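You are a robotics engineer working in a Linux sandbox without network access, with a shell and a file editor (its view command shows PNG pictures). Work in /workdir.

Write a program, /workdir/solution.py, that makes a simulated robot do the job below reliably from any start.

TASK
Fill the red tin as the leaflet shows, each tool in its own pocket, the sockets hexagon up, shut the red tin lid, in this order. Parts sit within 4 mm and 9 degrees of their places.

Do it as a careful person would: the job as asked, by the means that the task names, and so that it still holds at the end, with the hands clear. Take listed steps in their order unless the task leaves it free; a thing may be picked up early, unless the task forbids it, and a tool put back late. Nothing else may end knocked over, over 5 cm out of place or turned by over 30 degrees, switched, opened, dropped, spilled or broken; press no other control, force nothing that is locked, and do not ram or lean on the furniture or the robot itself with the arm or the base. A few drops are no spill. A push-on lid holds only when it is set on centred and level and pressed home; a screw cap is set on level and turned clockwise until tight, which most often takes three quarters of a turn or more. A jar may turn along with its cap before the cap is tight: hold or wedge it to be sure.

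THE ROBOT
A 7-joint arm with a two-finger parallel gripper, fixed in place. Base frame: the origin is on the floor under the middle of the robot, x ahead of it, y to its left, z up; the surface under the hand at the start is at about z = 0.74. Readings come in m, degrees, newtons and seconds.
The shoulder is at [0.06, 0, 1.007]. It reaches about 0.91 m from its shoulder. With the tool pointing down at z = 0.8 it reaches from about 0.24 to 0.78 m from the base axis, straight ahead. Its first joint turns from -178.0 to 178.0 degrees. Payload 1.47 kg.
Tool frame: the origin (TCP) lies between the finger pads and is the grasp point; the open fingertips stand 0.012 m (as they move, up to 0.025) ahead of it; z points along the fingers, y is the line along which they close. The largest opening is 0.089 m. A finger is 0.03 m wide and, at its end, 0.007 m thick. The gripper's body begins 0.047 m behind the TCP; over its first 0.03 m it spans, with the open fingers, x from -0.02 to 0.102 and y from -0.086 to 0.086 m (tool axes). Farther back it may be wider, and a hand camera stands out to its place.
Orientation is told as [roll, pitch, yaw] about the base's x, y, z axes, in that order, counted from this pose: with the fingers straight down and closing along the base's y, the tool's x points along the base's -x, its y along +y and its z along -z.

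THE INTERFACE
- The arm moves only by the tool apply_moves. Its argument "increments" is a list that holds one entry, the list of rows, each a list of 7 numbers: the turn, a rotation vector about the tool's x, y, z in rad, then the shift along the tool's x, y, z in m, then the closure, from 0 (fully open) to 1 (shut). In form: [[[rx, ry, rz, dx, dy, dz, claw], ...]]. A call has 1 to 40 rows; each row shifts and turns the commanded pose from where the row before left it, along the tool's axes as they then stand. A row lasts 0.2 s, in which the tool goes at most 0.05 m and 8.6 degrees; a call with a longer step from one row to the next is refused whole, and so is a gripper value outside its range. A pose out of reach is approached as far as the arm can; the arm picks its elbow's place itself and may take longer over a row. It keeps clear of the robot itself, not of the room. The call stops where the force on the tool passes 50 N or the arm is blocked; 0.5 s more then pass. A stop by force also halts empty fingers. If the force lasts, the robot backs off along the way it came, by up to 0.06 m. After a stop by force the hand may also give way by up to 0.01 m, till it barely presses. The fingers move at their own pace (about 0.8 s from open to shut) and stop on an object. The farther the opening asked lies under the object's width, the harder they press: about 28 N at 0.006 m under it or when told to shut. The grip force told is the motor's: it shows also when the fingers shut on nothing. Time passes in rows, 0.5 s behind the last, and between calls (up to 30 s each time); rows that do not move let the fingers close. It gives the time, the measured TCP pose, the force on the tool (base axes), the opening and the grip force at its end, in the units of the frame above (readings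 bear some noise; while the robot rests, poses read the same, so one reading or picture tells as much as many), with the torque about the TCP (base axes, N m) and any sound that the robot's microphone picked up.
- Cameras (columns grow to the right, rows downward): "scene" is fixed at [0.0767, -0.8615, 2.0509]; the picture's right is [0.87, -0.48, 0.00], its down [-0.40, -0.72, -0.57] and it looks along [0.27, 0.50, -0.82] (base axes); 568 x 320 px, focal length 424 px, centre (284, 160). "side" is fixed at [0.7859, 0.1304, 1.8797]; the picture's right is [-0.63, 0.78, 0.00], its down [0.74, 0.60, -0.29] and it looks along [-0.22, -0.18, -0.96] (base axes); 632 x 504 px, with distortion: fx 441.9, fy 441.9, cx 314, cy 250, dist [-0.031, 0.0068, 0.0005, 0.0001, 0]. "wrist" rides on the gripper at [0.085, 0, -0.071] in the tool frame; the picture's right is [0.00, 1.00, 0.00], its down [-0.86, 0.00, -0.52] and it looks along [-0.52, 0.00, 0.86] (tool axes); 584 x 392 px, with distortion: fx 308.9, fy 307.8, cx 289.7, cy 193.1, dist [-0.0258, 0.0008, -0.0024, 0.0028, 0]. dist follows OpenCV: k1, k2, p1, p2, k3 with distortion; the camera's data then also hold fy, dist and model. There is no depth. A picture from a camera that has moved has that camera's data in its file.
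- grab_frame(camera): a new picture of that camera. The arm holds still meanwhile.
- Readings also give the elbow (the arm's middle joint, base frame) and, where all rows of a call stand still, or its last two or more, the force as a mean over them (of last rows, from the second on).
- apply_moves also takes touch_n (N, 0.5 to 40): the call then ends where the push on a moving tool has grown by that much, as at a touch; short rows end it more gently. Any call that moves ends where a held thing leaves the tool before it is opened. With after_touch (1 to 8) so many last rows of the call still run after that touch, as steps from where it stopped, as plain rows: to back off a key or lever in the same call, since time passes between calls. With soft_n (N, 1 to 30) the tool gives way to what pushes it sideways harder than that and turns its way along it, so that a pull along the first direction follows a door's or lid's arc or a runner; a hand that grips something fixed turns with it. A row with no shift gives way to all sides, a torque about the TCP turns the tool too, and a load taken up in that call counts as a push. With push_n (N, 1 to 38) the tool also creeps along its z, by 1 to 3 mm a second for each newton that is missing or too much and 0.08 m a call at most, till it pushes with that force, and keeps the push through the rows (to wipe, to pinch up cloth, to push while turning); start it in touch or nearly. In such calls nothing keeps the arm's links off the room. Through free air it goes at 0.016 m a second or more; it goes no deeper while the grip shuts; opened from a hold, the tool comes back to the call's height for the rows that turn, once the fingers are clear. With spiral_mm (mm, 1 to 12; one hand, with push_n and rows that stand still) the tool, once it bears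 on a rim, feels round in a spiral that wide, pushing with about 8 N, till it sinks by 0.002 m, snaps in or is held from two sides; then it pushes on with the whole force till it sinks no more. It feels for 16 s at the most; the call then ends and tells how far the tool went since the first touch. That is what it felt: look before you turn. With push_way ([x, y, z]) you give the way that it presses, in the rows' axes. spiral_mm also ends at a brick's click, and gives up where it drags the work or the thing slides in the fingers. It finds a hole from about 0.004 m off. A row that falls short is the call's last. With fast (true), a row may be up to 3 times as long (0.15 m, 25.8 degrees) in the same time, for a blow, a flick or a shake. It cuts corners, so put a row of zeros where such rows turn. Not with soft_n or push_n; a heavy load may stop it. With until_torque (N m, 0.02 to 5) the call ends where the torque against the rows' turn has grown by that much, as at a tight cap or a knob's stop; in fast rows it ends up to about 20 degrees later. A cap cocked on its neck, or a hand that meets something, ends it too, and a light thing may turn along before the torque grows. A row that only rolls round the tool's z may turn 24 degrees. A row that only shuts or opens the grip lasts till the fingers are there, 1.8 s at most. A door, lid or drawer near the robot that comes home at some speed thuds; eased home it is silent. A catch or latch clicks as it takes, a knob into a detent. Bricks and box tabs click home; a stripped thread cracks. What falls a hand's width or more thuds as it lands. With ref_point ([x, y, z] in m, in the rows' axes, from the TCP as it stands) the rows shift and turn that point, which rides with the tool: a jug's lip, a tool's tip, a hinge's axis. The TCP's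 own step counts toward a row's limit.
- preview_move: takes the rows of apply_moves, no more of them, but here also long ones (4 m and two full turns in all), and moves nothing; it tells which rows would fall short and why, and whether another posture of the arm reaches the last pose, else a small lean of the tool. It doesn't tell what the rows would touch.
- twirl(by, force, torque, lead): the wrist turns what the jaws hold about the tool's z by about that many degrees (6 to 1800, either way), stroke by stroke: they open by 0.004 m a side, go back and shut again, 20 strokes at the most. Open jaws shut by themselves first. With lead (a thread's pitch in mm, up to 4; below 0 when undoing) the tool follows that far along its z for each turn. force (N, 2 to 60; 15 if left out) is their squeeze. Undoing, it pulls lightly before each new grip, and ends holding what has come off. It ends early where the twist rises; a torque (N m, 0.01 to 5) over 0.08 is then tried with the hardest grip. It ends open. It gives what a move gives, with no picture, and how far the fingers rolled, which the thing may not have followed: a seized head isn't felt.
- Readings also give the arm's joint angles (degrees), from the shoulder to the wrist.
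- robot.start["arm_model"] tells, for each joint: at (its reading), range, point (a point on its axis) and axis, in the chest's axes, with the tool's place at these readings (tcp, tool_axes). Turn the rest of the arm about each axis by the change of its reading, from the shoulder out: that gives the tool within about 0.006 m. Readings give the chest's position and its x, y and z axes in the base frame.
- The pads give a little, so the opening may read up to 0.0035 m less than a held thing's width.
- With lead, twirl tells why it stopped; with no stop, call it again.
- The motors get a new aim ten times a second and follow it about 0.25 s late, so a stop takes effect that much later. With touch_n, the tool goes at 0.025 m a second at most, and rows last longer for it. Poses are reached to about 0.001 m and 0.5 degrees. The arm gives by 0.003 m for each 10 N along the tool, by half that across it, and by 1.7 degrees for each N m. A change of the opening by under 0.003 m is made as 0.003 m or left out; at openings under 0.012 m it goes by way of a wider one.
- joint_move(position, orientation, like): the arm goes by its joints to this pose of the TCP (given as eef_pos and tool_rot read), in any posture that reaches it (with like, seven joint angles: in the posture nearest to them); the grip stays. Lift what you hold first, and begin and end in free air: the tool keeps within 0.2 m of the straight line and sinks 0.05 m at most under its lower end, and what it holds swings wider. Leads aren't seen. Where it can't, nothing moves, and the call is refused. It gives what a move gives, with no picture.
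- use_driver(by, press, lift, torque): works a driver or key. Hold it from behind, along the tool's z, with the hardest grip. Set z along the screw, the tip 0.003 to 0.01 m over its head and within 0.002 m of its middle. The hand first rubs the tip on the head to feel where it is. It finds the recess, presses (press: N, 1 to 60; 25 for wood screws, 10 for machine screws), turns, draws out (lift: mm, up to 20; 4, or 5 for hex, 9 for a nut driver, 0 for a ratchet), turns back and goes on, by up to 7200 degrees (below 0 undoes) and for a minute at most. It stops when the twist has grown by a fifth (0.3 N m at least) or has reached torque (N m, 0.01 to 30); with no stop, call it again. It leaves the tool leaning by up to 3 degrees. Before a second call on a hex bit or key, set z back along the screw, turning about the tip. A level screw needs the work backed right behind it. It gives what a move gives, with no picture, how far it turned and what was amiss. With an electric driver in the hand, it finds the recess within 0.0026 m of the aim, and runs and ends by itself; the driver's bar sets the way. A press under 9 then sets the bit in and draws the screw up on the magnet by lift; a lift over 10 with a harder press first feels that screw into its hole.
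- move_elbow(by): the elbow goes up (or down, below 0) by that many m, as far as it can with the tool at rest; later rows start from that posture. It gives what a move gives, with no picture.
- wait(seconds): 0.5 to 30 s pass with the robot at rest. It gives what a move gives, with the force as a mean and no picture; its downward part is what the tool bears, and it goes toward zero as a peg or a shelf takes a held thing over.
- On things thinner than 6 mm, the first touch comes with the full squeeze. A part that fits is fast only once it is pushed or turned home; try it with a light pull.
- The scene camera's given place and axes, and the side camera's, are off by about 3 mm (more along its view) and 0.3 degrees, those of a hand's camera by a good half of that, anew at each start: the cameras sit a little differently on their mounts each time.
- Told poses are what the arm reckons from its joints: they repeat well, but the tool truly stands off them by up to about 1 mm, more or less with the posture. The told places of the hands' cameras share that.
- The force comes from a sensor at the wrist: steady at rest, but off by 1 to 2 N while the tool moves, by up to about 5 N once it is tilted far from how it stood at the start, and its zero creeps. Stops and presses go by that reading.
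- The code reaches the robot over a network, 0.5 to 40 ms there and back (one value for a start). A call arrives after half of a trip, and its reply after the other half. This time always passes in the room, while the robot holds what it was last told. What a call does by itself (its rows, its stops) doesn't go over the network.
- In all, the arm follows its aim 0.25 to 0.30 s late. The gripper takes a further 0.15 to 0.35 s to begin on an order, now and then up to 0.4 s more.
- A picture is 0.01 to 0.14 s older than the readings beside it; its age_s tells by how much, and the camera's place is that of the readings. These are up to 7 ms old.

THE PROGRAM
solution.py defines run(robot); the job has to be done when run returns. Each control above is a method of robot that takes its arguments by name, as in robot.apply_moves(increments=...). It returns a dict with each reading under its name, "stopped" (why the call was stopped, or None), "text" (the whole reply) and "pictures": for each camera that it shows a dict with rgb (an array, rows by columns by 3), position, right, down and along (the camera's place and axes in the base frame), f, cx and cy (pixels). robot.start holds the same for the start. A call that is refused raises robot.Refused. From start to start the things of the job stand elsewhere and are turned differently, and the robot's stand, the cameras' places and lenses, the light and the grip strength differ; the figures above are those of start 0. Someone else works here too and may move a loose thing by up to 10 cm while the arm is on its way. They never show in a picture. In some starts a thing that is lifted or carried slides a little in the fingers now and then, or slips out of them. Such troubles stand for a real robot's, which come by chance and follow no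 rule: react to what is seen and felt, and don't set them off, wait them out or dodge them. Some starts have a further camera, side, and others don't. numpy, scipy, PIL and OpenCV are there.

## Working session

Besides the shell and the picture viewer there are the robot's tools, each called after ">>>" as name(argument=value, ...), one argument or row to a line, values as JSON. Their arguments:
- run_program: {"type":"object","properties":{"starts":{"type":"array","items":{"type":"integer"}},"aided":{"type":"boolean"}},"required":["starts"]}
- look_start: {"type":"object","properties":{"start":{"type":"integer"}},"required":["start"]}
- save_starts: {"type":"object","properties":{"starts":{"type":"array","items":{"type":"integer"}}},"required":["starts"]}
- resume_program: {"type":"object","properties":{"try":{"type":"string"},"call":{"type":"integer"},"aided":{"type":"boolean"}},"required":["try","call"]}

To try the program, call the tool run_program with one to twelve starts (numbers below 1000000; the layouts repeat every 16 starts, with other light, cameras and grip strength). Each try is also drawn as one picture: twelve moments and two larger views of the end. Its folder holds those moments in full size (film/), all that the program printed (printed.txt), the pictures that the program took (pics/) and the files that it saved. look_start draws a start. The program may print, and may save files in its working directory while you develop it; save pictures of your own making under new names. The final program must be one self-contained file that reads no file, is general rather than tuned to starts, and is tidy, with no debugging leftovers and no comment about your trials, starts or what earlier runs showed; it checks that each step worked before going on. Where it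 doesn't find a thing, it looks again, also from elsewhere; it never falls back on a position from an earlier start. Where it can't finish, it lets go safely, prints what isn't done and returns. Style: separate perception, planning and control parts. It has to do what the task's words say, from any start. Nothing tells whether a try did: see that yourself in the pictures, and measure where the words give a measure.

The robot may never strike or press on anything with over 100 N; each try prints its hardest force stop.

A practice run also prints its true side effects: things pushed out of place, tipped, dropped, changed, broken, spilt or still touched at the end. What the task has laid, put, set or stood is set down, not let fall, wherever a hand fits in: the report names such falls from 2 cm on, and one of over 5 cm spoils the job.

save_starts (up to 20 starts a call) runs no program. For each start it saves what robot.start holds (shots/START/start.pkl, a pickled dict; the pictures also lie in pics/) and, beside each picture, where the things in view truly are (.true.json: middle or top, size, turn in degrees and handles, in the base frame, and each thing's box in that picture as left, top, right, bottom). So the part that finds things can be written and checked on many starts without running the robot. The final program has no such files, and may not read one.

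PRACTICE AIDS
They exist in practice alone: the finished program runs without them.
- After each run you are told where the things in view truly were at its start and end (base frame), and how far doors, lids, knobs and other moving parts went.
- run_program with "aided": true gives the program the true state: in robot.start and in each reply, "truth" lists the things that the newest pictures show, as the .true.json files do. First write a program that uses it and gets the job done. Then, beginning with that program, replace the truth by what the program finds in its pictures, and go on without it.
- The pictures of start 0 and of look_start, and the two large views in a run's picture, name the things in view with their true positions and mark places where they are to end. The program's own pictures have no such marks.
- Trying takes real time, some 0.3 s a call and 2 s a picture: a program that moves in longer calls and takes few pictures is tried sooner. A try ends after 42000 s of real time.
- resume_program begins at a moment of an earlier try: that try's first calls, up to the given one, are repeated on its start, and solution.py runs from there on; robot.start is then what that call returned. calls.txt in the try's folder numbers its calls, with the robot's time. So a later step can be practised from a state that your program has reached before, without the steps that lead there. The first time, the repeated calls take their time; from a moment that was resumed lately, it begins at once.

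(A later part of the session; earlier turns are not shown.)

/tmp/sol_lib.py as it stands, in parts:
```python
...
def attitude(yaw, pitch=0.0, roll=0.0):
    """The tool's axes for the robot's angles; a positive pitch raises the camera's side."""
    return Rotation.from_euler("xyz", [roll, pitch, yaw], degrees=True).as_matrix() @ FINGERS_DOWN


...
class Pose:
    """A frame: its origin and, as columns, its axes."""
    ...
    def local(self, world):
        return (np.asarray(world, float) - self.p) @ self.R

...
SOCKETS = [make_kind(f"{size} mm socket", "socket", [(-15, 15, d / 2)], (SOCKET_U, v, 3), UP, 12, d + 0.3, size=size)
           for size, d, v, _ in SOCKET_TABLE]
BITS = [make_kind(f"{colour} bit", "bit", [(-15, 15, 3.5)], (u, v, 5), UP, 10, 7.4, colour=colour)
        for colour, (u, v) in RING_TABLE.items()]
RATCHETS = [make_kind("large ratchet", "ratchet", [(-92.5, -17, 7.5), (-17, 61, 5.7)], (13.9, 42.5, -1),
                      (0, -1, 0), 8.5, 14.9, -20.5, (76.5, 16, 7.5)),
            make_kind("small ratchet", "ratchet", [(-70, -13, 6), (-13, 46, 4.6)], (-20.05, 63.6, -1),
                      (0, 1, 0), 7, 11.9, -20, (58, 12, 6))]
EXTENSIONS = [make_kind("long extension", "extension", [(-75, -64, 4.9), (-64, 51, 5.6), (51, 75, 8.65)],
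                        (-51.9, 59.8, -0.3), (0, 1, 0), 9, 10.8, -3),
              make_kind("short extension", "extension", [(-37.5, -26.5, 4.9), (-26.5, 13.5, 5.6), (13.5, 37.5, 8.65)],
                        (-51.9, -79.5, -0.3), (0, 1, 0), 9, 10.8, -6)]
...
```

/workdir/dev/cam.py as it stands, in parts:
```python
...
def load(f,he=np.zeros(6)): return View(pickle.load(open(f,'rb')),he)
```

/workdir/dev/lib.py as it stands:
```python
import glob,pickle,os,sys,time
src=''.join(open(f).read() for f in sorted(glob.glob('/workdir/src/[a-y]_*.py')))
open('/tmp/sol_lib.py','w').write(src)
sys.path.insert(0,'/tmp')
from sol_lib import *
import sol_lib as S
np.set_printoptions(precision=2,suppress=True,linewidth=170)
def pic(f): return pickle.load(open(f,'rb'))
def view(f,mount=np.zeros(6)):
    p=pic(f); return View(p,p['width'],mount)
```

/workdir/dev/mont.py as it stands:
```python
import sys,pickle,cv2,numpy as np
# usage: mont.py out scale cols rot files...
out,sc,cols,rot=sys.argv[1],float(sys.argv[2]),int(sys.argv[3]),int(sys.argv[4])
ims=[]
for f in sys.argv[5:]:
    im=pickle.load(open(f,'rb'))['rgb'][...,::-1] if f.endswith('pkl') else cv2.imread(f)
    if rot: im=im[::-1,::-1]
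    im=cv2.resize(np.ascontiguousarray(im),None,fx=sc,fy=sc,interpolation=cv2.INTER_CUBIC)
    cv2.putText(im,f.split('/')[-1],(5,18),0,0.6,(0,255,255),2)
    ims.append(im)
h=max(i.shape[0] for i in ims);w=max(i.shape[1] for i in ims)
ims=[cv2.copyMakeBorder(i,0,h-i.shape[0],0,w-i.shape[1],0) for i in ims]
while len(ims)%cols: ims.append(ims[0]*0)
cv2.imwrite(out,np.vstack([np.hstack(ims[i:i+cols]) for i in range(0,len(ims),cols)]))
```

View /workdir/view/m.png

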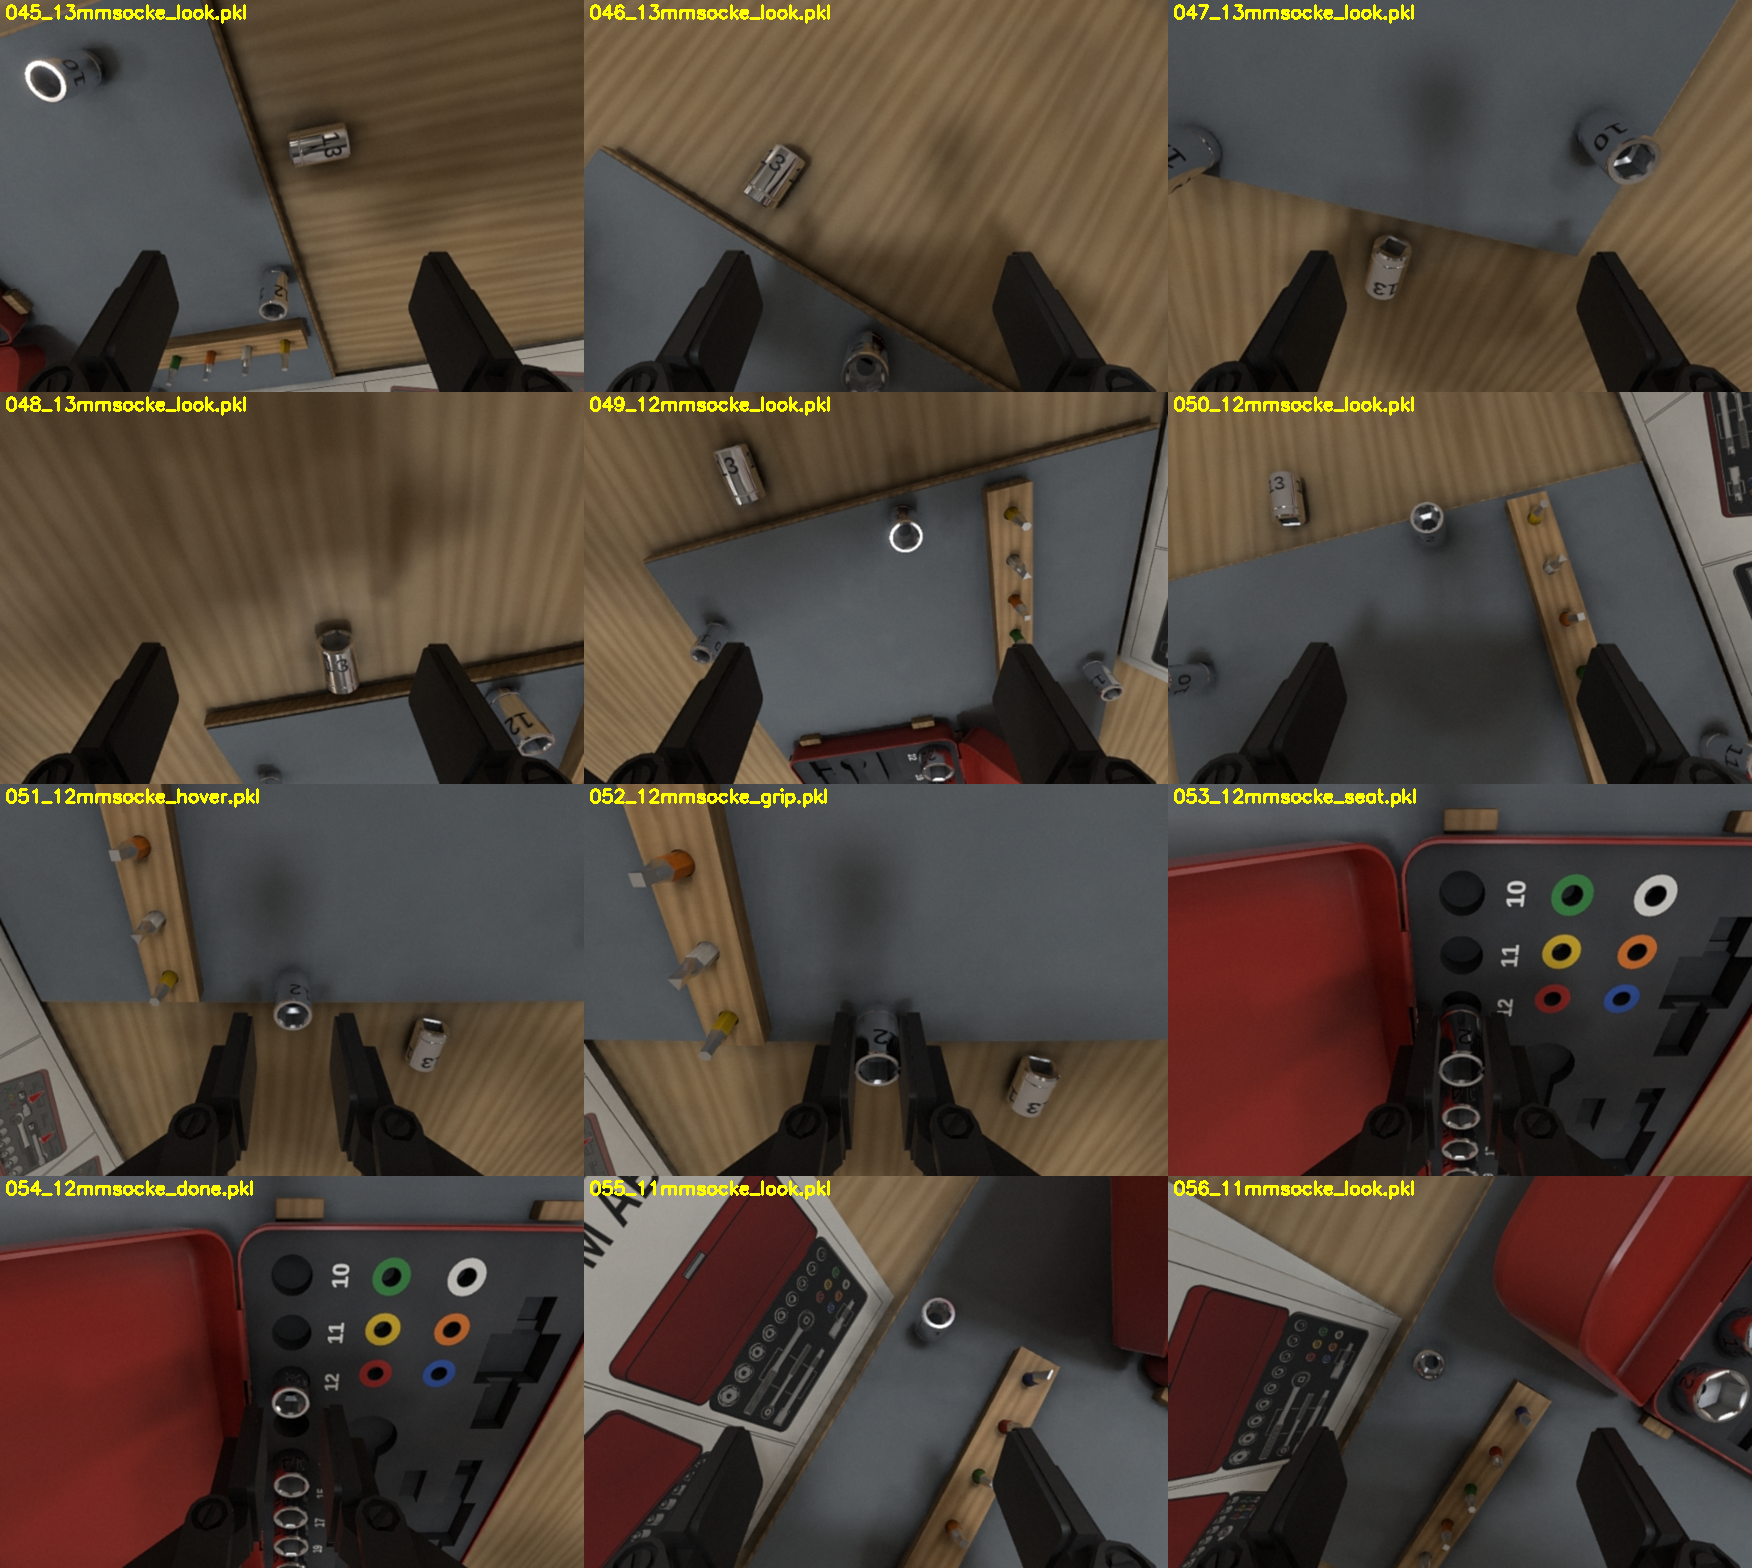

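```bash
cd /workdir; r=runs/013_start42; python3 dev/mont.py view/m.png 1 3 0 $r/*largeratc_{hover,seat,done}.pkl $r/*longexten_{hover,seat,done}.pkl $r/*shortexte_{hover,seat,done}.pkl
```

```text
(no output)
```

View /workdir/view/m.png

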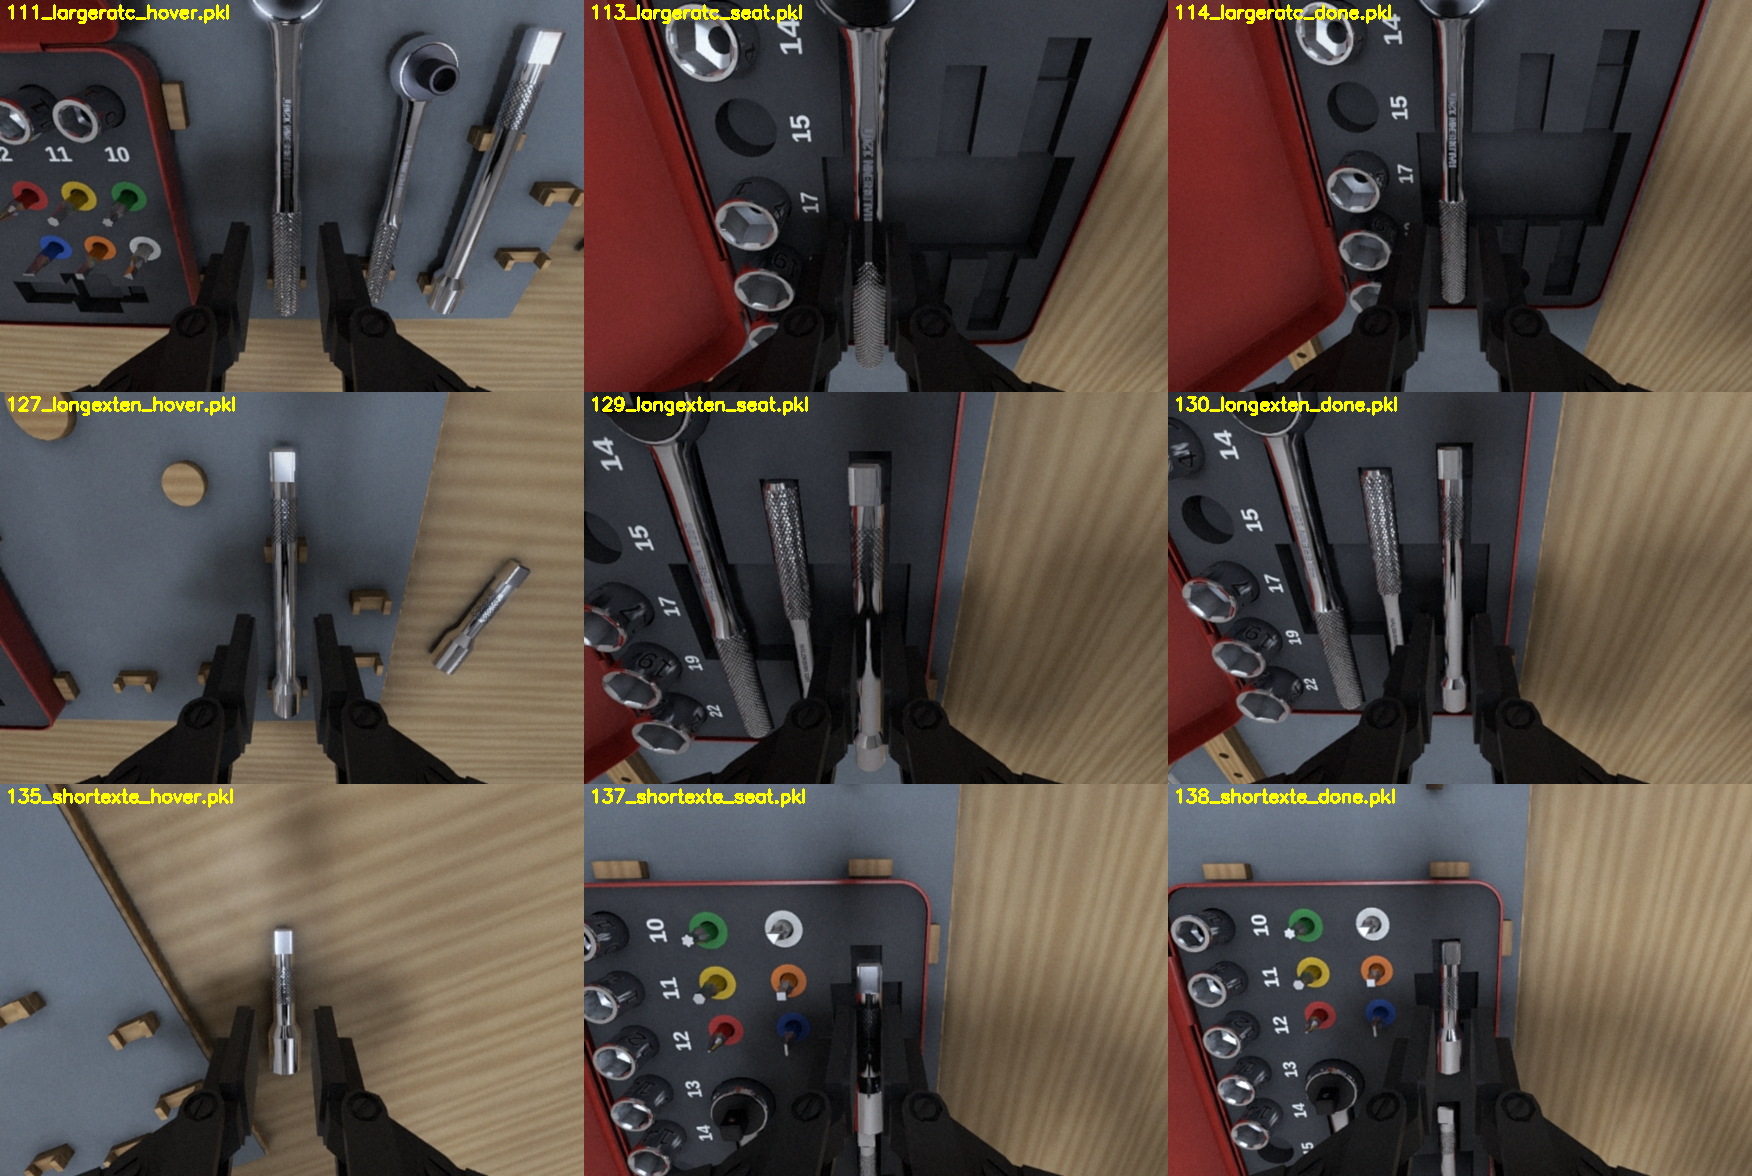

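>>> run_program(
  starts=[44,45,46,47,48,49,50,51],
  aided=true,
)

```text
start 44: the program ran to its end; ended at 639 s after 393 calls; force stops 0; side effects: none; picture: runs/014_start44/film.png
truly, at the start (base frame, m): twenty-two millimetre chrome socket middle [0.74, 0.277, 0.767], turned 141.0 degrees; nineteen millimetre chrome socket middle [0.439, 0.141, 0.759], turned 144.0 degrees; seventeen millimetre chrome socket middle [0.562, 0.268, 0.767], turned -73.0 degrees; fifteen millimetre chrome socket middle [0.632, 0.139, 0.767], turned 17.0 degrees; fourteen millimetre chrome socket middle [0.428, 0.266, 0.755], turned 169.0 degrees; thirteen millimetre chrome socket middle [0.42, 0.214, 0.755], turned -71.0 degrees; twelve millimetre chrome socket middle [0.604, 0.275, 0.767], turned -156.0 degrees; eleven millimetre chrome socket middle [0.571, 0.146, 0.767], turned 168.0 degrees; ten millimetre chrome socket middle [0.445, 0.321, 0.755], turned -65.0 degrees; red cross bit middle [0.692, 0.133, 0.769], turned -90.0 degrees; yellow hex bit middle [0.692, 0.253, 0.769], turned -90.0 degrees; green star bit middle [0.692, 0.163, 0.769], turned -90.0 degrees; blue flat bit middle [0.692, 0.103, 0.769], turned -90.0 degrees; orange square bit middle [0.692, 0.193, 0.769], turned -90.0 degrees; white triangle bit middle [0.692, 0.223, 0.769], turned -90.0 degrees; large knurled ratchet middle [0.581, -0.282, 0.771], turned 0.0 degrees
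truly, at the end (base frame, m): twenty-two millimetre chrome socket middle [0.613, 0.038, 0.772], turned 140.0 degrees; nineteen millimetre chrome socket middle [0.443, 0.141, 0.755], turned 146.0 degrees; seventeen millimetre chrome socket middle [0.613, -0.034, 0.772], turned -58.0 degrees; fifteen millimetre chrome socket middle [0.613, -0.067, 0.772], turned 19.0 degrees; fourteen millimetre chrome socket middle [0.613, -0.097, 0.772], turned 169.0 degrees; thirteen millimetre chrome socket middle [0.613, -0.126, 0.772], turned -77.0 degrees; twelve millimetre chrome socket middle [0.613, -0.154, 0.772], turned -157.0 degrees; eleven millimetre chrome socket middle [0.613, -0.181, 0.772], turned 168.0 degrees; large knurled ratchet middle [0.57, -0.039, 0.775], turned -90.0 degrees; small knurled ratchet middle [0.536, -0.018, 0.776], turned 90.0 degrees; long chrome extension middle [0.503, -0.021, 0.769], turned -90.0 degrees; short chrome extension middle [0.541, -0.455, 0.747], turned 5.0 degrees; red tin lid middle [0.703, -0.082, 0.822], turned to 130.0 degrees (shut 0.0, open 130.0); red tin middle [0.555, -0.082, 0.762], turned -90.0 degrees; red plug middle [0.535, -0.82, 0.746], turned 0.0 degrees; grey work board middle [0.617, -0.082, 0.752], turned -90.0 degrees
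truly, parts that move: red tin lid turns from 0 (shut) to 130 (open) degrees: 130 at the start, 130 to 130 on the way, 130 at the end

start 45: the program ran to its end; ended at 704 s after 421 calls; force stops 0; side effects: none; picture: runs/014_start45/film.png
truly, at the start (base frame, m): twenty-two millimetre chrome socket middle [0.659, 0.1, 0.767], turned 10.0 degrees; nineteen millimetre chrome socket middle [0.406, 0.101, 0.755], turned -132.0 degrees; seventeen millimetre chrome socket middle [0.539, 0.19, 0.767], turned -64.0 degrees; fifteen millimetre chrome socket middle [0.74, 0.073, 0.767], turned -91.0 degrees; fourteen millimetre chrome socket middle [0.487, 0.156, 0.767], turned -51.0 degrees; thirteen millimetre chrome socket middle [0.423, -0.045, 0.755], turned -107.0 degrees; twelve millimetre chrome socket middle [0.756, 0.258, 0.749], turned 179.0 degrees; eleven millimetre chrome socket middle [0.559, 0.077, 0.767], turned -90.0 degrees; ten millimetre chrome socket middle [0.433, 0.202, 0.755], turned -50.0 degrees; yellow hex bit middle [0.692, 0.203, 0.769], turned -90.0 degrees; orange square bit middle [0.692, 0.143, 0.769], turned -90.0 degrees; white triangle bit middle [0.692, 0.173, 0.769], turned -90.0 degrees; large knurled ratchet middle [0.581, -0.332, 0.771], turned 0.0 degrees; small knurled ratchet middle [0.569, -0.384, 0.772], turned 0.0 degrees; long chrome extension middle [0.567, -0.427, 0.765], turned 0.0 degrees; short chrome extension middle [0.487, -0.522, 0.753], turned 82.0 degrees
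truly, at the end (base frame, m): twenty-two millimetre chrome socket middle [0.613, -0.012, 0.772], turned 55.0 degrees; nineteen millimetre chrome socket middle [0.613, -0.05, 0.772], turned -132.0 degrees; seventeen millimetre chrome socket middle [0.613, -0.084, 0.772], turned -64.0 degrees; fifteen millimetre chrome socket middle [0.614, -0.116, 0.772], turned -91.0 degrees; fourteen millimetre chrome socket middle [0.614, -0.147, 0.772], turned -51.0 degrees; thirteen millimetre chrome socket middle [0.399, -0.052, 0.75], turned -76.0 degrees; twelve millimetre chrome socket middle [0.756, 0.258, 0.749], turned 179.0 degrees; eleven millimetre chrome socket middle [0.613, -0.231, 0.772], turned -90.0 degrees; ten millimetre chrome socket middle [0.613, -0.258, 0.772], turned -64.0 degrees; red cross bit middle [0.571, -0.209, 0.774], turned -90.0 degrees; yellow hex bit middle [0.571, -0.234, 0.774], turned -90.0 degrees; green star bit middle [0.571, -0.257, 0.774], turned -90.0 degrees; orange square bit middle [0.539, -0.233, 0.774], turned -91.0 degrees; white triangle bit middle [0.54, -0.257, 0.774], turned -90.0 degrees; large knurled ratchet middle [0.569, -0.089, 0.775], turned -90.0 degrees; small knurled ratchet middle [0.536, -0.068, 0.776], turned 90.0 degrees
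truly, parts that move: red tin lid turns from 0 (shut) to 130 (open) degrees: 130 at the start, 130 to 130 on the way, 130 at the end

start 46: the program ran to its end; ended at 648 s after 410 calls; force stops 0; side effects: none; picture: runs/014_start46/film.png
truly, at the start (base frame, m): twenty-two millimetre chrome socket middle [0.65, 0.076, 0.767], turned 156.0 degrees; nineteen millimetre chrome socket middle [0.423, -0.025, 0.755], turned 73.0 degrees; seventeen millimetre chrome socket middle [0.459, 0.05, 0.767], turned 26.0 degrees; fifteen millimetre chrome socket middle [0.745, 0.045, 0.767], turned -85.0 degrees; fourteen millimetre chrome socket middle [0.49, 0.22, 0.755], turned -165.0 degrees; thirteen millimetre chrome socket middle [0.417, -0.071, 0.755], turned -41.0 degrees; twelve millimetre chrome socket middle [0.745, 0.114, 0.767], turned -98.0 degrees; eleven millimetre chrome socket middle [0.596, 0.037, 0.767], turned -58.0 degrees; ten millimetre chrome socket middle [0.441, 0.214, 0.755], turned 124.0 degrees; red cross bit middle [0.692, 0.033, 0.769], turned -90.0 degrees; yellow hex bit middle [0.692, 0.153, 0.769], turned -90.0 degrees; green star bit middle [0.692, 0.063, 0.769], turned -90.0 degrees; blue flat bit middle [0.692, 0.003, 0.769], turned -90.0 degrees; orange square bit middle [0.692, 0.093, 0.769], turned -90.0 degrees; white triangle bit middle [0.692, 0.123, 0.769], turned -90.0 degrees; large knurled ratchet middle [0.581, -0.382, 0.771], turned 0.0 degrees
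truly, at the end (base frame, m): twenty-two millimetre chrome socket middle [0.613, -0.062, 0.772], turned 151.0 degrees; nineteen millimetre chrome socket middle [0.614, -0.1, 0.772], turned 73.0 degrees; seventeen millimetre chrome socket middle [0.613, -0.135, 0.772], turned 26.0 degrees; fifteen millimetre chrome socket middle [0.613, -0.167, 0.772], turned -85.0 degrees; fourteen millimetre chrome socket middle [0.613, -0.198, 0.772], turned -121.0 degrees; thirteen millimetre chrome socket middle [0.613, -0.226, 0.772], turned -41.0 degrees; twelve millimetre chrome socket middle [0.613, -0.255, 0.772], turned -98.0 degrees; eleven millimetre chrome socket middle [0.613, -0.283, 0.772], turned -59.0 degrees; ten millimetre chrome socket middle [0.613, -0.309, 0.772], turned 109.0 degrees; large knurled ratchet middle [0.569, -0.138, 0.775], turned -90.0 degrees; small knurled ratchet middle [0.536, -0.118, 0.776], turned 90.0 degrees; long chrome extension middle [0.502, -0.121, 0.769], turned -90.0 degrees; short chrome extension middle [0.484, -0.541, 0.758], turned 88.0 degrees; red tin lid middle [0.703, -0.182, 0.822], turned to 130.0 degrees (shut 0.0, open 130.0); red plug middle [0.535, -0.92, 0.746], turned 0.0 degrees; white plug middle [0.575, -0.955, 0.746], turned 0.0 degrees
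truly, parts that move: red tin lid turns from 0 (shut) to 130 (open) degrees: 130 at the start, 130 to 130 on the way, 130 at the end

start 47: the program ran to its end; ended at 721 s after 439 calls; force stops 0; side effects: none; picture: runs/014_start47/film.png
truly, at the start (base frame, m): twenty-two millimetre chrome socket middle [0.743, 0.266, 0.767], turned -15.0 degrees; nineteen millimetre chrome socket middle [0.463, 0.093, 0.767], turned -78.0 degrees; seventeen millimetre chrome socket middle [0.438, 0.051, 0.755], turned -94.0 degrees; fifteen millimetre chrome socket middle [0.6, 0.111, 0.767], turned -54.0 degrees; fourteen millimetre chrome socket middle [0.477, 0.32, 0.755], turned 10.0 degrees; thirteen millimetre chrome socket middle [0.436, 0.149, 0.755], turned -60.0 degrees; twelve millimetre chrome socket middle [0.591, 0.29, 0.755], turned -35.0 degrees; eleven millimetre chrome socket middle [0.757, 0.093, 0.767], turned 74.0 degrees; ten millimetre chrome socket middle [0.491, 0.26, 0.767], turned -4.0 degrees; red cross bit middle [0.692, 0.133, 0.769], turned -90.0 degrees; yellow hex bit middle [0.692, 0.253, 0.769], turned -90.0 degrees; green star bit middle [0.692, 0.163, 0.769], turned -90.0 degrees; blue flat bit middle [0.692, 0.103, 0.769], turned -90.0 degrees; orange square bit middle [0.692, 0.193, 0.769], turned -90.0 degrees; white triangle bit middle [0.692, 0.223, 0.769], turned -90.0 degrees; large knurled ratchet middle [0.581, -0.282, 0.771], turned 0.0 degrees
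truly, at the end (base frame, m): twenty-two millimetre chrome socket middle [0.613, 0.038, 0.772], turned -15.0 degrees; nineteen millimetre chrome socket middle [0.613, 0.001, 0.772], turned -78.0 degrees; fifteen millimetre chrome socket middle [0.613, -0.066, 0.772], turned -55.0 degrees; fourteen millimetre chrome socket middle [0.613, -0.097, 0.772], turned 10.0 degrees; thirteen millimetre chrome socket middle [0.613, -0.126, 0.772], turned -60.0 degrees; twelve millimetre chrome socket middle [0.613, -0.154, 0.772], turned -35.0 degrees; eleven millimetre chrome socket middle [0.612, -0.182, 0.772], turned 60.0 degrees; ten millimetre chrome socket middle [0.613, -0.208, 0.772], turned -3.0 degrees; red cross bit middle [0.571, -0.159, 0.774], turned -90.0 degrees; yellow hex bit middle [0.571, -0.184, 0.774], turned -90.0 degrees; green star bit middle [0.571, -0.208, 0.774], turned -90.0 degrees; blue flat bit middle [0.539, -0.16, 0.774], turned -91.0 degrees; orange square bit middle [0.539, -0.184, 0.774], turned -91.0 degrees; white triangle bit middle [0.539, -0.207, 0.774], turned -90.0 degrees; large knurled ratchet middle [0.57, -0.039, 0.775], turned -90.0 degrees; small knurled ratchet middle [0.535, -0.018, 0.776], turned 90.0 degrees
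truly, parts that move: red tin lid turns from 0 (shut) to 130 (open) degrees: 130 at the start, 130 to 130 on the way, 130 at the end

start 48: the program ran to its end; ended at 592 s after 372 calls; force stops 0; side effects: none; picture: runs/014_start48/film.png
truly, at the start (base frame, m): twenty-two millimetre chrome socket middle [0.747, 0.106, 0.767], turned -126.0 degrees; nineteen millimetre chrome socket middle [0.411, -0.107, 0.755], turned -107.0 degrees; seventeen millimetre chrome socket middle [0.51, -0.003, 0.767], turned -30.0 degrees; fifteen millimetre chrome socket middle [0.628, -0.056, 0.767], turned 8.0 degrees; fourteen millimetre chrome socket middle [0.452, 0.172, 0.755], turned -54.0 degrees; thirteen millimetre chrome socket middle [0.519, 0.152, 0.749], turned -180.0 degrees; twelve millimetre chrome socket middle [0.659, 0.023, 0.767], turned -32.0 degrees; eleven millimetre chrome socket middle [0.726, -0.052, 0.767], turned -166.0 degrees; ten millimetre chrome socket middle [0.474, 0.043, 0.767], turned -7.0 degrees; red cross bit middle [0.692, -0.017, 0.769], turned -90.0 degrees; yellow hex bit middle [0.692, 0.103, 0.769], turned -90.0 degrees; green star bit middle [0.692, 0.013, 0.769], turned -90.0 degrees; blue flat bit middle [0.692, -0.047, 0.769], turned -90.0 degrees; orange square bit middle [0.692, 0.043, 0.769], turned -90.0 degrees; white triangle bit middle [0.692, 0.073, 0.769], turned -90.0 degrees; large knurled ratchet middle [0.581, -0.432, 0.771], turned 0.0 degrees
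truly, at the end (base frame, m): twenty-two millimetre chrome socket middle [0.613, -0.112, 0.772], turned -171.0 degrees; nineteen millimetre chrome socket middle [0.613, -0.149, 0.772], turned -108.0 degrees; seventeen millimetre chrome socket middle [0.613, -0.184, 0.772], turned -31.0 degrees; fifteen millimetre chrome socket middle [0.614, -0.217, 0.772], turned 8.0 degrees; fourteen millimetre chrome socket middle [0.613, -0.248, 0.772], turned -69.0 degrees; thirteen millimetre chrome socket middle [0.519, 0.152, 0.749], turned -180.0 degrees; twelve millimetre chrome socket middle [0.613, -0.305, 0.772], turned 13.0 degrees; eleven millimetre chrome socket middle [0.726, -0.052, 0.767], turned -166.0 degrees; ten millimetre chrome socket middle [0.613, -0.359, 0.772], turned -7.0 degrees; large knurled ratchet middle [0.57, -0.189, 0.775], turned -90.0 degrees; small knurled ratchet middle [0.536, -0.168, 0.776], turned 90.0 degrees; long chrome extension middle [0.503, -0.172, 0.769], turned -90.0 degrees; short chrome extension middle [0.495, -0.6, 0.756], turned 54.0 degrees; red tin lid middle [0.703, -0.232, 0.822], turned to 130.0 degrees (shut 0.0, open 130.0); red tin middle [0.555, -0.232, 0.762], turned -90.0 degrees
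truly, parts that move: red tin lid turns from 0 (shut) to 130 (open) degrees: 130 at the start, 130 to 130 on the way, 130 at the end

start 49: the program ran to its end; ended at 673 s after 402 calls; force stops 0; side effects: none; picture: runs/014_start49/film.png
truly, at the start (base frame, m): twenty-two millimetre chrome socket middle [0.633, 0.149, 0.767], turned 73.0 degrees; nineteen millimetre chrome socket middle [0.421, 0.204, 0.755], turned -83.0 degrees; seventeen millimetre chrome socket middle [0.421, 0.091, 0.755], turned -4.0 degrees; fifteen millimetre chrome socket middle [0.724, 0.073, 0.767], turned 16.0 degrees; fourteen millimetre chrome socket middle [0.487, 0.253, 0.75], turned 179.0 degrees; thirteen millimetre chrome socket middle [0.559, 0.135, 0.767], turned -90.0 degrees; twelve millimetre chrome socket middle [0.592, 0.207, 0.767], turned -18.0 degrees; eleven millimetre chrome socket middle [0.596, 0.059, 0.767], turned -138.0 degrees; ten millimetre chrome socket middle [0.487, 0.157, 0.767], turned -166.0 degrees; red cross bit middle [0.692, 0.083, 0.769], turned -90.0 degrees; yellow hex bit middle [0.692, 0.203, 0.769], turned -90.0 degrees; green star bit middle [0.692, 0.113, 0.769], turned -90.0 degrees; blue flat bit middle [0.692, 0.053, 0.769], turned -90.0 degrees; orange square bit middle [0.692, 0.143, 0.769], turned -90.0 degrees; white triangle bit middle [0.692, 0.173, 0.769], turned -90.0 degrees; large knurled ratchet middle [0.581, -0.332, 0.771], turned 0.0 degrees
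truly, at the end (base frame, m): twenty-two millimetre chrome socket middle [0.612, -0.011, 0.772], turned 73.0 degrees; nineteen millimetre chrome socket middle [0.613, -0.049, 0.772], turned -83.0 degrees; seventeen millimetre chrome socket middle [0.613, -0.085, 0.772], turned -4.0 degrees; fifteen millimetre chrome socket middle [0.614, -0.117, 0.772], turned -13.0 degrees; fourteen millimetre chrome socket middle [0.487, 0.253, 0.75], turned 179.0 degrees; thirteen millimetre chrome socket middle [0.612, -0.176, 0.772], turned -90.0 degrees; twelve millimetre chrome socket middle [0.614, -0.205, 0.772], turned -18.0 degrees; eleven millimetre chrome socket middle [0.622, 0.064, 0.761], turned -75.0 degrees; ten millimetre chrome socket middle [0.613, -0.258, 0.772], turned -166.0 degrees; large knurled ratchet middle [0.57, -0.089, 0.775], turned -90.0 degrees; small knurled ratchet middle [0.535, -0.068, 0.776], turned 90.0 degrees; long chrome extension middle [0.504, -0.071, 0.769], turned -90.0 degrees; short chrome extension middle [0.505, -0.524, 0.753], turned -76.0 degrees; red tin lid middle [0.703, -0.132, 0.822], turned to 130.0 degrees (shut 0.0, open 130.0); red tin middle [0.555, -0.132, 0.762], turned -90.0 degrees; red plug middle [0.535, -0.87, 0.746], turned 0.0 degrees
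truly, parts that move: red tin lid turns from 0 (shut) to 130 (open) degrees: 130 at the start, 130 to 130 on the way, 130 at the end

start 50: the program ran to its end; ended at 684 s after 424 calls; force stops 0; side effects: none; picture: runs/014_start50/film.png
truly, at the start (base frame, m): twenty-two millimetre chrome socket middle [0.631, 0.206, 0.767], turned -59.0 degrees; nineteen millimetre chrome socket middle [0.525, 0.125, 0.767], turned -113.0 degrees; seventeen millimetre chrome socket middle [0.591, 0.13, 0.767], turned 104.0 degrees; fifteen millimetre chrome socket middle [0.648, 0.114, 0.767], turned -88.0 degrees; fourteen millimetre chrome socket middle [0.531, 0.224, 0.767], turned -4.0 degrees; thirteen millimetre chrome socket middle [0.473, 0.092, 0.755], turned -111.0 degrees; twelve millimetre chrome socket middle [0.621, 0.307, 0.749], turned 1.0 degrees; eleven millimetre chrome socket middle [0.704, 0.097, 0.767], turned -13.0 degrees; ten millimetre chrome socket middle [0.492, 0.314, 0.755], turned -153.0 degrees; red cross bit middle [0.742, 0.133, 0.769], turned -90.0 degrees; yellow hex bit middle [0.742, 0.253, 0.769], turned -90.0 degrees; green star bit middle [0.742, 0.163, 0.769], turned -90.0 degrees; blue flat bit middle [0.742, 0.103, 0.769], turned -90.0 degrees; orange square bit middle [0.742, 0.193, 0.769], turned -90.0 degrees; white triangle bit middle [0.742, 0.223, 0.769], turned -90.0 degrees; large knurled ratchet middle [0.631, -0.282, 0.771], turned 0.0 degrees
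truly, at the end (base frame, m): twenty-two millimetre chrome socket middle [0.663, 0.038, 0.772], turned -59.0 degrees; nineteen millimetre chrome socket middle [0.663, 0.0, 0.772], turned -104.0 degrees; seventeen millimetre chrome socket middle [0.664, -0.034, 0.772], turned 105.0 degrees; fifteen millimetre chrome socket middle [0.663, -0.067, 0.772], turned -88.0 degrees; fourteen millimetre chrome socket middle [0.664, -0.098, 0.772], turned -4.0 degrees; thirteen millimetre chrome socket middle [0.663, -0.126, 0.772], turned -111.0 degrees; twelve millimetre chrome socket middle [0.621, 0.307, 0.749], turned 1.0 degrees; eleven millimetre chrome socket middle [0.663, -0.182, 0.772], turned -13.0 degrees; ten millimetre chrome socket middle [0.663, -0.208, 0.772], turned -153.0 degrees; red cross bit middle [0.621, -0.16, 0.774], turned -90.0 degrees; yellow hex bit middle [0.621, -0.184, 0.774], turned -91.0 degrees; green star bit middle [0.621, -0.207, 0.774], turned -90.0 degrees; blue flat bit middle [0.589, -0.16, 0.774], turned -90.0 degrees; orange square bit middle [0.589, -0.184, 0.774], turned -90.0 degrees; white triangle bit middle [0.589, -0.208, 0.774], turned -91.0 degrees; large knurled ratchet middle [0.619, -0.039, 0.775], turned -90.0 degrees
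truly, parts that move: red tin lid turns from 0 (shut) to 130 (open) degrees: 130 at the start, 130 to 130 on the way, 130 at the end

start 51: the program ran to its end; ended at 655 s after 404 calls; force stops 0; side effects: none; picture: runs/014_start51/film.png
truly, at the start (base frame, m): twenty-two millimetre chrome socket middle [0.747, 0.088, 0.767], turned -70.0 degrees; nineteen millimetre chrome socket middle [0.42, -0.037, 0.753], turned 95.0 degrees; seventeen millimetre chrome socket middle [0.421, 0.078, 0.755], turned 146.0 degrees; fifteen millimetre chrome socket middle [0.638, 0.03, 0.767], turned 134.0 degrees; fourteen millimetre chrome socket middle [0.508, 0.096, 0.767], turned 11.0 degrees; thirteen millimetre chrome socket middle [0.524, -0.003, 0.767], turned -128.0 degrees; twelve millimetre chrome socket middle [0.751, 0.188, 0.755], turned 66.0 degrees; eleven millimetre chrome socket middle [0.659, -0.018, 0.767], turned 33.0 degrees; ten millimetre chrome socket middle [0.482, 0.21, 0.755], turned -173.0 degrees; yellow hex bit middle [0.692, 0.153, 0.769], turned -90.0 degrees; green star bit middle [0.692, 0.063, 0.769], turned -90.0 degrees; orange square bit middle [0.692, 0.093, 0.769], turned -90.0 degrees; white triangle bit middle [0.692, 0.123, 0.769], turned -90.0 degrees; large knurled ratchet middle [0.581, -0.382, 0.771], turned 0.0 degrees; small knurled ratchet middle [0.569, -0.434, 0.772], turned 0.0 degrees; long chrome extension middle [0.567, -0.477, 0.765], turned 0.0 degrees
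truly, at the end (base frame, m): twenty-two millimetre chrome socket middle [0.613, -0.062, 0.772], turned -115.0 degrees; nineteen millimetre chrome socket middle [0.42, -0.037, 0.753], turned 95.0 degrees; seventeen millimetre chrome socket middle [0.613, -0.135, 0.772], turned 146.0 degrees; fifteen millimetre chrome socket middle [0.613, -0.167, 0.772], turned 134.0 degrees; fourteen millimetre chrome socket middle [0.614, -0.197, 0.772], turned 11.0 degrees; thirteen millimetre chrome socket middle [0.614, -0.227, 0.772], turned -128.0 degrees; twelve millimetre chrome socket middle [0.613, -0.255, 0.772], turned 66.0 degrees; eleven millimetre chrome socket middle [0.614, -0.283, 0.772], turned 33.0 degrees; ten millimetre chrome socket middle [0.613, -0.309, 0.772], turned 172.0 degrees; green star bit middle [0.571, -0.308, 0.774], turned -90.0 degrees; white triangle bit middle [0.539, -0.308, 0.774], turned -90.0 degrees; large knurled ratchet middle [0.569, -0.139, 0.775], turned -90.0 degrees; small knurled ratchet middle [0.535, -0.119, 0.776], turned 90.0 degrees; long chrome extension middle [0.504, -0.121, 0.769], turned -90.0 degrees; short chrome extension middle [0.54, -0.553, 0.755], turned 77.0 degrees; red tin lid middle [0.703, -0.182, 0.822], turned to 130.0 degrees (shut 0.0, open 130.0)
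truly, parts that move: red tin lid turns from 0 (shut) to 130 (open) degrees: 130 at the start, 130 to 130 on the way, 130 at the end
```

```bash
cd /workdir; cat > dev/anom.py <<'E'
import sys,re,numpy as np
for d in sys.argv[1:]:
    print(d); n=0
    for l in open(d+'/log.txt'):
        if not l.startswith('##'): continue
        l=re.sub(' +',' ',l[3:].strip())
        if 'search 1 ' in l: n+=1; continue
        m=re.search(r'slid \[(.*?)\].*end \[(.*?)\]',l)
        if m:
            s=np.array(m[1].split(),float); e=np.array(m[2].split(),float)
            if np.abs(s).max()<1.8 and np.abs(e[:2]).max()<2.2: continue
            if np.abs(s).max()>100 : continue
        print('  ',l[:190])
    print('   search1 x',n)
E
python3 dev/anom.py runs/014_*
```

```text
runs/014_start44
   19mmsocke skip [0.439, 0.141, 0.759] 144.0 24
   13mmsocke SETBACK the arm fell short of its way (stopped in row 6: the held thing left the tool; the commanded pose is now the measured one) w 0.0 at [478.2 110.4 837.5] call 122
   now [0.442, 0.174, 0.755] 0
   shortexte no transfer
   search1 x 1
runs/014_start45
   13mmsocke SETBACK the arm fell short of its way (stopped in row 5: the held thing left the tool; the commanded pose is now the measured one) w 0.0 at [423.5 -44.9 810.7] call 135
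   now [0.399, -0.052, 0.75] 90
   13mmsocke skip [0.399, -0.052, 0.75] -76.0 90
   12mmsocke skip [0.756, 0.258, 0.749] 179.0 90
   bluebit SETBACK the arm fell short of its way (stopped in row 9: the held thing left the tool; the commanded pose is now the measured one) w 0.0 at [505.7 51.4 834.8] call 266
   now [0.569, 0.062, 0.755] 90
   bluebit skip [0.569, 0.062, 0.755] -128.0 90
   longexten SETBACK the arm fell short of its way (stopped in row 5: the held thing left the tool; the commanded pose is now the measured one) w 0.0 at [ 569.8 -425.7 815.1] call 385
   now [0.567, -0.427, 0.765] 56
   longexten skip [0.567, -0.427, 0.765] 0.0 56
   search1 x 1
runs/014_start46
   search 3 [0.5 0.7]
   shortexte skip [0.484, -0.541, 0.758] 88.0 18
   search1 x 4
runs/014_start47
   17mmsocke MOVED [-88. 43. 0.]
   search 2 [ 0.1 -0.7]
   search 2 [ 0.1 -0.7]
   search1 x 1
runs/014_start48
   13mmsocke skip [0.519, 0.152, 0.749] -180.0 90
   11mmsocke SETBACK no route w 0.0889 at [ 612.7 -304.5 832.7] call 149
   now [0.726, -0.052, 0.767] 0
   11mmsocke SETBACK no route w 0.0884 at [ 612.9 -304.7 893. ] call 154
   now [0.726, -0.052, 0.767] 0
   shortexte skip [0.495, -0.6, 0.756] 54.0 109
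   search1 x 3
runs/014_start49
   14mmsocke skip [0.487, 0.253, 0.75] 179.0 90
   11mmsocke SETBACK the arm fell short of its way (stopped in row 5: the held thing left the tool; the commanded pose is now the measured one) w 0.0 at [600.4 -10.5 839. ] call 167
   now [0.622, 0.064, 0.761] 90
   11mmsocke skip [0.622, 0.064, 0.761] -75.0 90
   shortexte skip [0.505, -0.524, 0.753] -76.0 13
   search1 x 2
runs/014_start50
   19mmsocke MOVED [ 62. -34. 0.]
   12mmsocke skip [0.621, 0.307, 0.749] 1.0 90
   search 2 [ 0.1 -0.7]
   search 2 [ 0.1 -0.7]
   search1 x 3
runs/014_start51
   19mmsocke skip [0.42, -0.037, 0.753] 95.0 90
   largeratc SETBACK the arm fell short of its way (stopped in row 5: the held thing left the tool; the commanded pose is now the measured one) w 0.0 at [ 560.7 -381.6 815.2] call 319
   now [0.581, -0.384, 0.771] 0
   shortexte skip [0.54, -0.553, 0.755] 77.0 14
   search1 x 1
```

```bash
cd /workdir; cat >> dev/lib.py <<'E'
NUM={'twenty-two':22,'nineteen':19,'seventeen':17,'fifteen':15,'fourteen':14,'thirteen':13,'twelve':12,'eleven':11,'ten':10}
def kind_of(name):
    w=name.split()
    if 'leaflet' in name: return None
    if 'socket' in name: return next(k for k in SOCKETS if k.size==NUM[w[0]])
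    if w[-1]=='bit': return next(k for k in BITS if k.colour==w[0])
    if w[-1]=='ratchet': return RATCHETS[w[0]=='small']
    if w[-1]=='extension': return EXTENSIONS[w[0]=='short']
def short(k): return k.name.replace(' ','')[:9]
def cal(d):
    m,p,R=pickle.load(open(d+'/cal.pickle','rb')); return m,Pose(p,R)
def tool_of(p):
    r,pi,y=p['tool_rot']; return Pose(np.array(p['eef_pos']),attitude(y,pi,r))
E
cat > dev/t_slide.py <<'E'
from lib import *
for d in sorted(glob.glob('runs/01[234]_*')):
    n=0
    for f in sorted(glob.glob(d+'/*_seat.pkl')):
        g=glob.glob(d+'/%03d_*_grip.pkl'%(int(os.path.basename(f)[:3])-1))
        if not g: continue
        a,b=pic(g[0]),pic(f); nm=os.path.basename(f).split('_')[1]
        name=[n for n in b['truth'] if kind_of(n) and short(kind_of(n))==nm][0]
        ta,tb=a['truth'][name],b['truth'][name]
        if ta['seen']!=a['n'] or tb['seen']!=b['n']: continue
        n+=1
        s=(tool_of(b).local(tb['centre'])-tool_of(a).local(ta['centre']))*1e3
        if np.abs(s).max()>1.6 or abs(ta['tilt']-tb['tilt'])>1.5: print(d,nm,s,ta['tilt'],tb['tilt'],a['tool_rot'],b['tool_rot'])
    print(d,n)
print(tb)
E
python3 dev/t_slide.py; grep -B3 -A1 'left the tool' runs/014_start45/log.txt | grep -v '##' | cut -c1-300
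```

```text
runs/012_start40 14
runs/012_start41 16
runs/013_start42 redbit [-0.7   0.58 -0.7 ] 3 1 [0.0, 0.0, -90.1] [0.3, 0.0, -90.1]
runs/013_start42 17
runs/013_start43 16
runs/014_start44 17
runs/014_start45 14
runs/014_start46 largeratc [-1.75 -0.69  1.24] 0 0 [-0.1, -0.1, -179.8] [0.1, -0.3, 90.1]
runs/014_start46 18
runs/014_start47 18
runs/014_start48 16
runs/014_start49 16
runs/014_start50 17
runs/014_start51 17
{'name': 'long chrome extension', 'centre': [0.503, -0.123, 0.785], 'size': [0.15, 0.017, 0.017], 'yaw': -90.0, 'tilt': 6, 'foot_top_z': [0.775, 0.795], 'seen': 133}
132 apply 9 {'touch_n': 3} t 212.0 [0.4234, -0.0444, 0.7802] [0.2, -0.2, 90.0] F [-0.1, -0.1, -0.1] T [0.01, -0.02, 0.0] w 0.0316 0.0 [-52, 4, 44, 150, -5, 27, 87]  
133 apply 1  t 213.4 [0.4233, -0.0444, 0.7801] [0.2, -0.1, 90.0] F [-0.1, -0.2, 0.0] T [0.02, 0.01, 0.0] w 0.0188 27.8 [-52, 4, 44, 150, -5, 27, 87]  {'mean force': [-0.01, -0.28, 0.0]}
134 pic 48 13mmsocke_grip
135 apply 5  t 214.9 [0.4235, -0.0449, 0.8107] [0.1, -0.1, 90.0] F [0.2, -0.3, -0.2] T [0.04, 0.01, 0.0] w 0.0 22.3 [-51, -4, 44, 150, 5, 33, 79] stopped in row 5: the held thing left the tool; the commanded pose is now the measured one {'mean force': [0.05, -0.23, -0.07], 'stopped in row 5': 'the h
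136 pic 49 13mmsocke_lost
--
263 apply 1  t 442.3 [0.6924, 0.0532, 0.7935] [-0.1, 0.1, -90.0] F [0.3, 0.0, 0.0] T [-0.01, 0.03, 0.0] w 0.0071 27.6 [-12, 46, 23, 83, -20, 55, -74]  {'mean force': [0.35, 0.01, 0.03]}
264 pic 92 bluebit_grip
265 apply 5  t 443.9 [0.6919, 0.0527, 0.8232] [-0.1, 0.1, -90.0] F [0.2, -0.1, -0.4] T [0.01, 0.03, 0.0] w 0.0071 27.9 [-13, 43, 24, 83, -19, 58, -75]  {'mean force': [0.13, -0.08, -0.21]}
266 apply 23  t 446.1 [0.5057, 0.0514, 0.8348] [0.1, 0.1, -90.0] F [0.2, -0.1, -0.3] T [0.0, 0.04, -0.01] w 0.0 20.8 [-24, 9, 31, 132, -7, 41, -78] stopped in row 9: the held thing left the tool; the commanded pose is now the measured one {'stopped in row 9': 'the held thing left the tool; the comma
267 pic 93 bluebit_lost
--
382 apply 8 {'touch_n': 3} t 637.4 [0.5693, -0.4262, 0.7845] [0.1, -0.2, 179.7] F [0.8, -0.1, 0.0] T [0.0, 0.12, 0.0] w 0.0228 0.0 [-47, 51, 11, 73, -11, 58, -34]  
383 apply 1  t 638.6 [0.5691, -0.4261, 0.7842] [0.1, -0.2, 179.7] F [1.0, -0.3, -0.1] T [-0.02, 0.05, 0.02] w 0.0108 27.9 [-47, 51, 11, 73, -11, 58, -34]  {'mean force': [0.78, -0.13, 0.05]}
384 pic 132 longexten_grip
385 apply 5  t 639.9 [0.5698, -0.4257, 0.8151] [0.1, -0.1, 179.7] F [1.0, 0.1, 0.0] T [-0.02, 0.15, -0.01] w 0.0 22.5 [-47, 48, 12, 72, -10, 61, -34] stopped in row 5: the held thing left the tool; the commanded pose is now the measured one {'mean force': [0.78, 0.03, 0.09], 'stopped in row 5': 'the
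386 pic 133 longexten_lost
```

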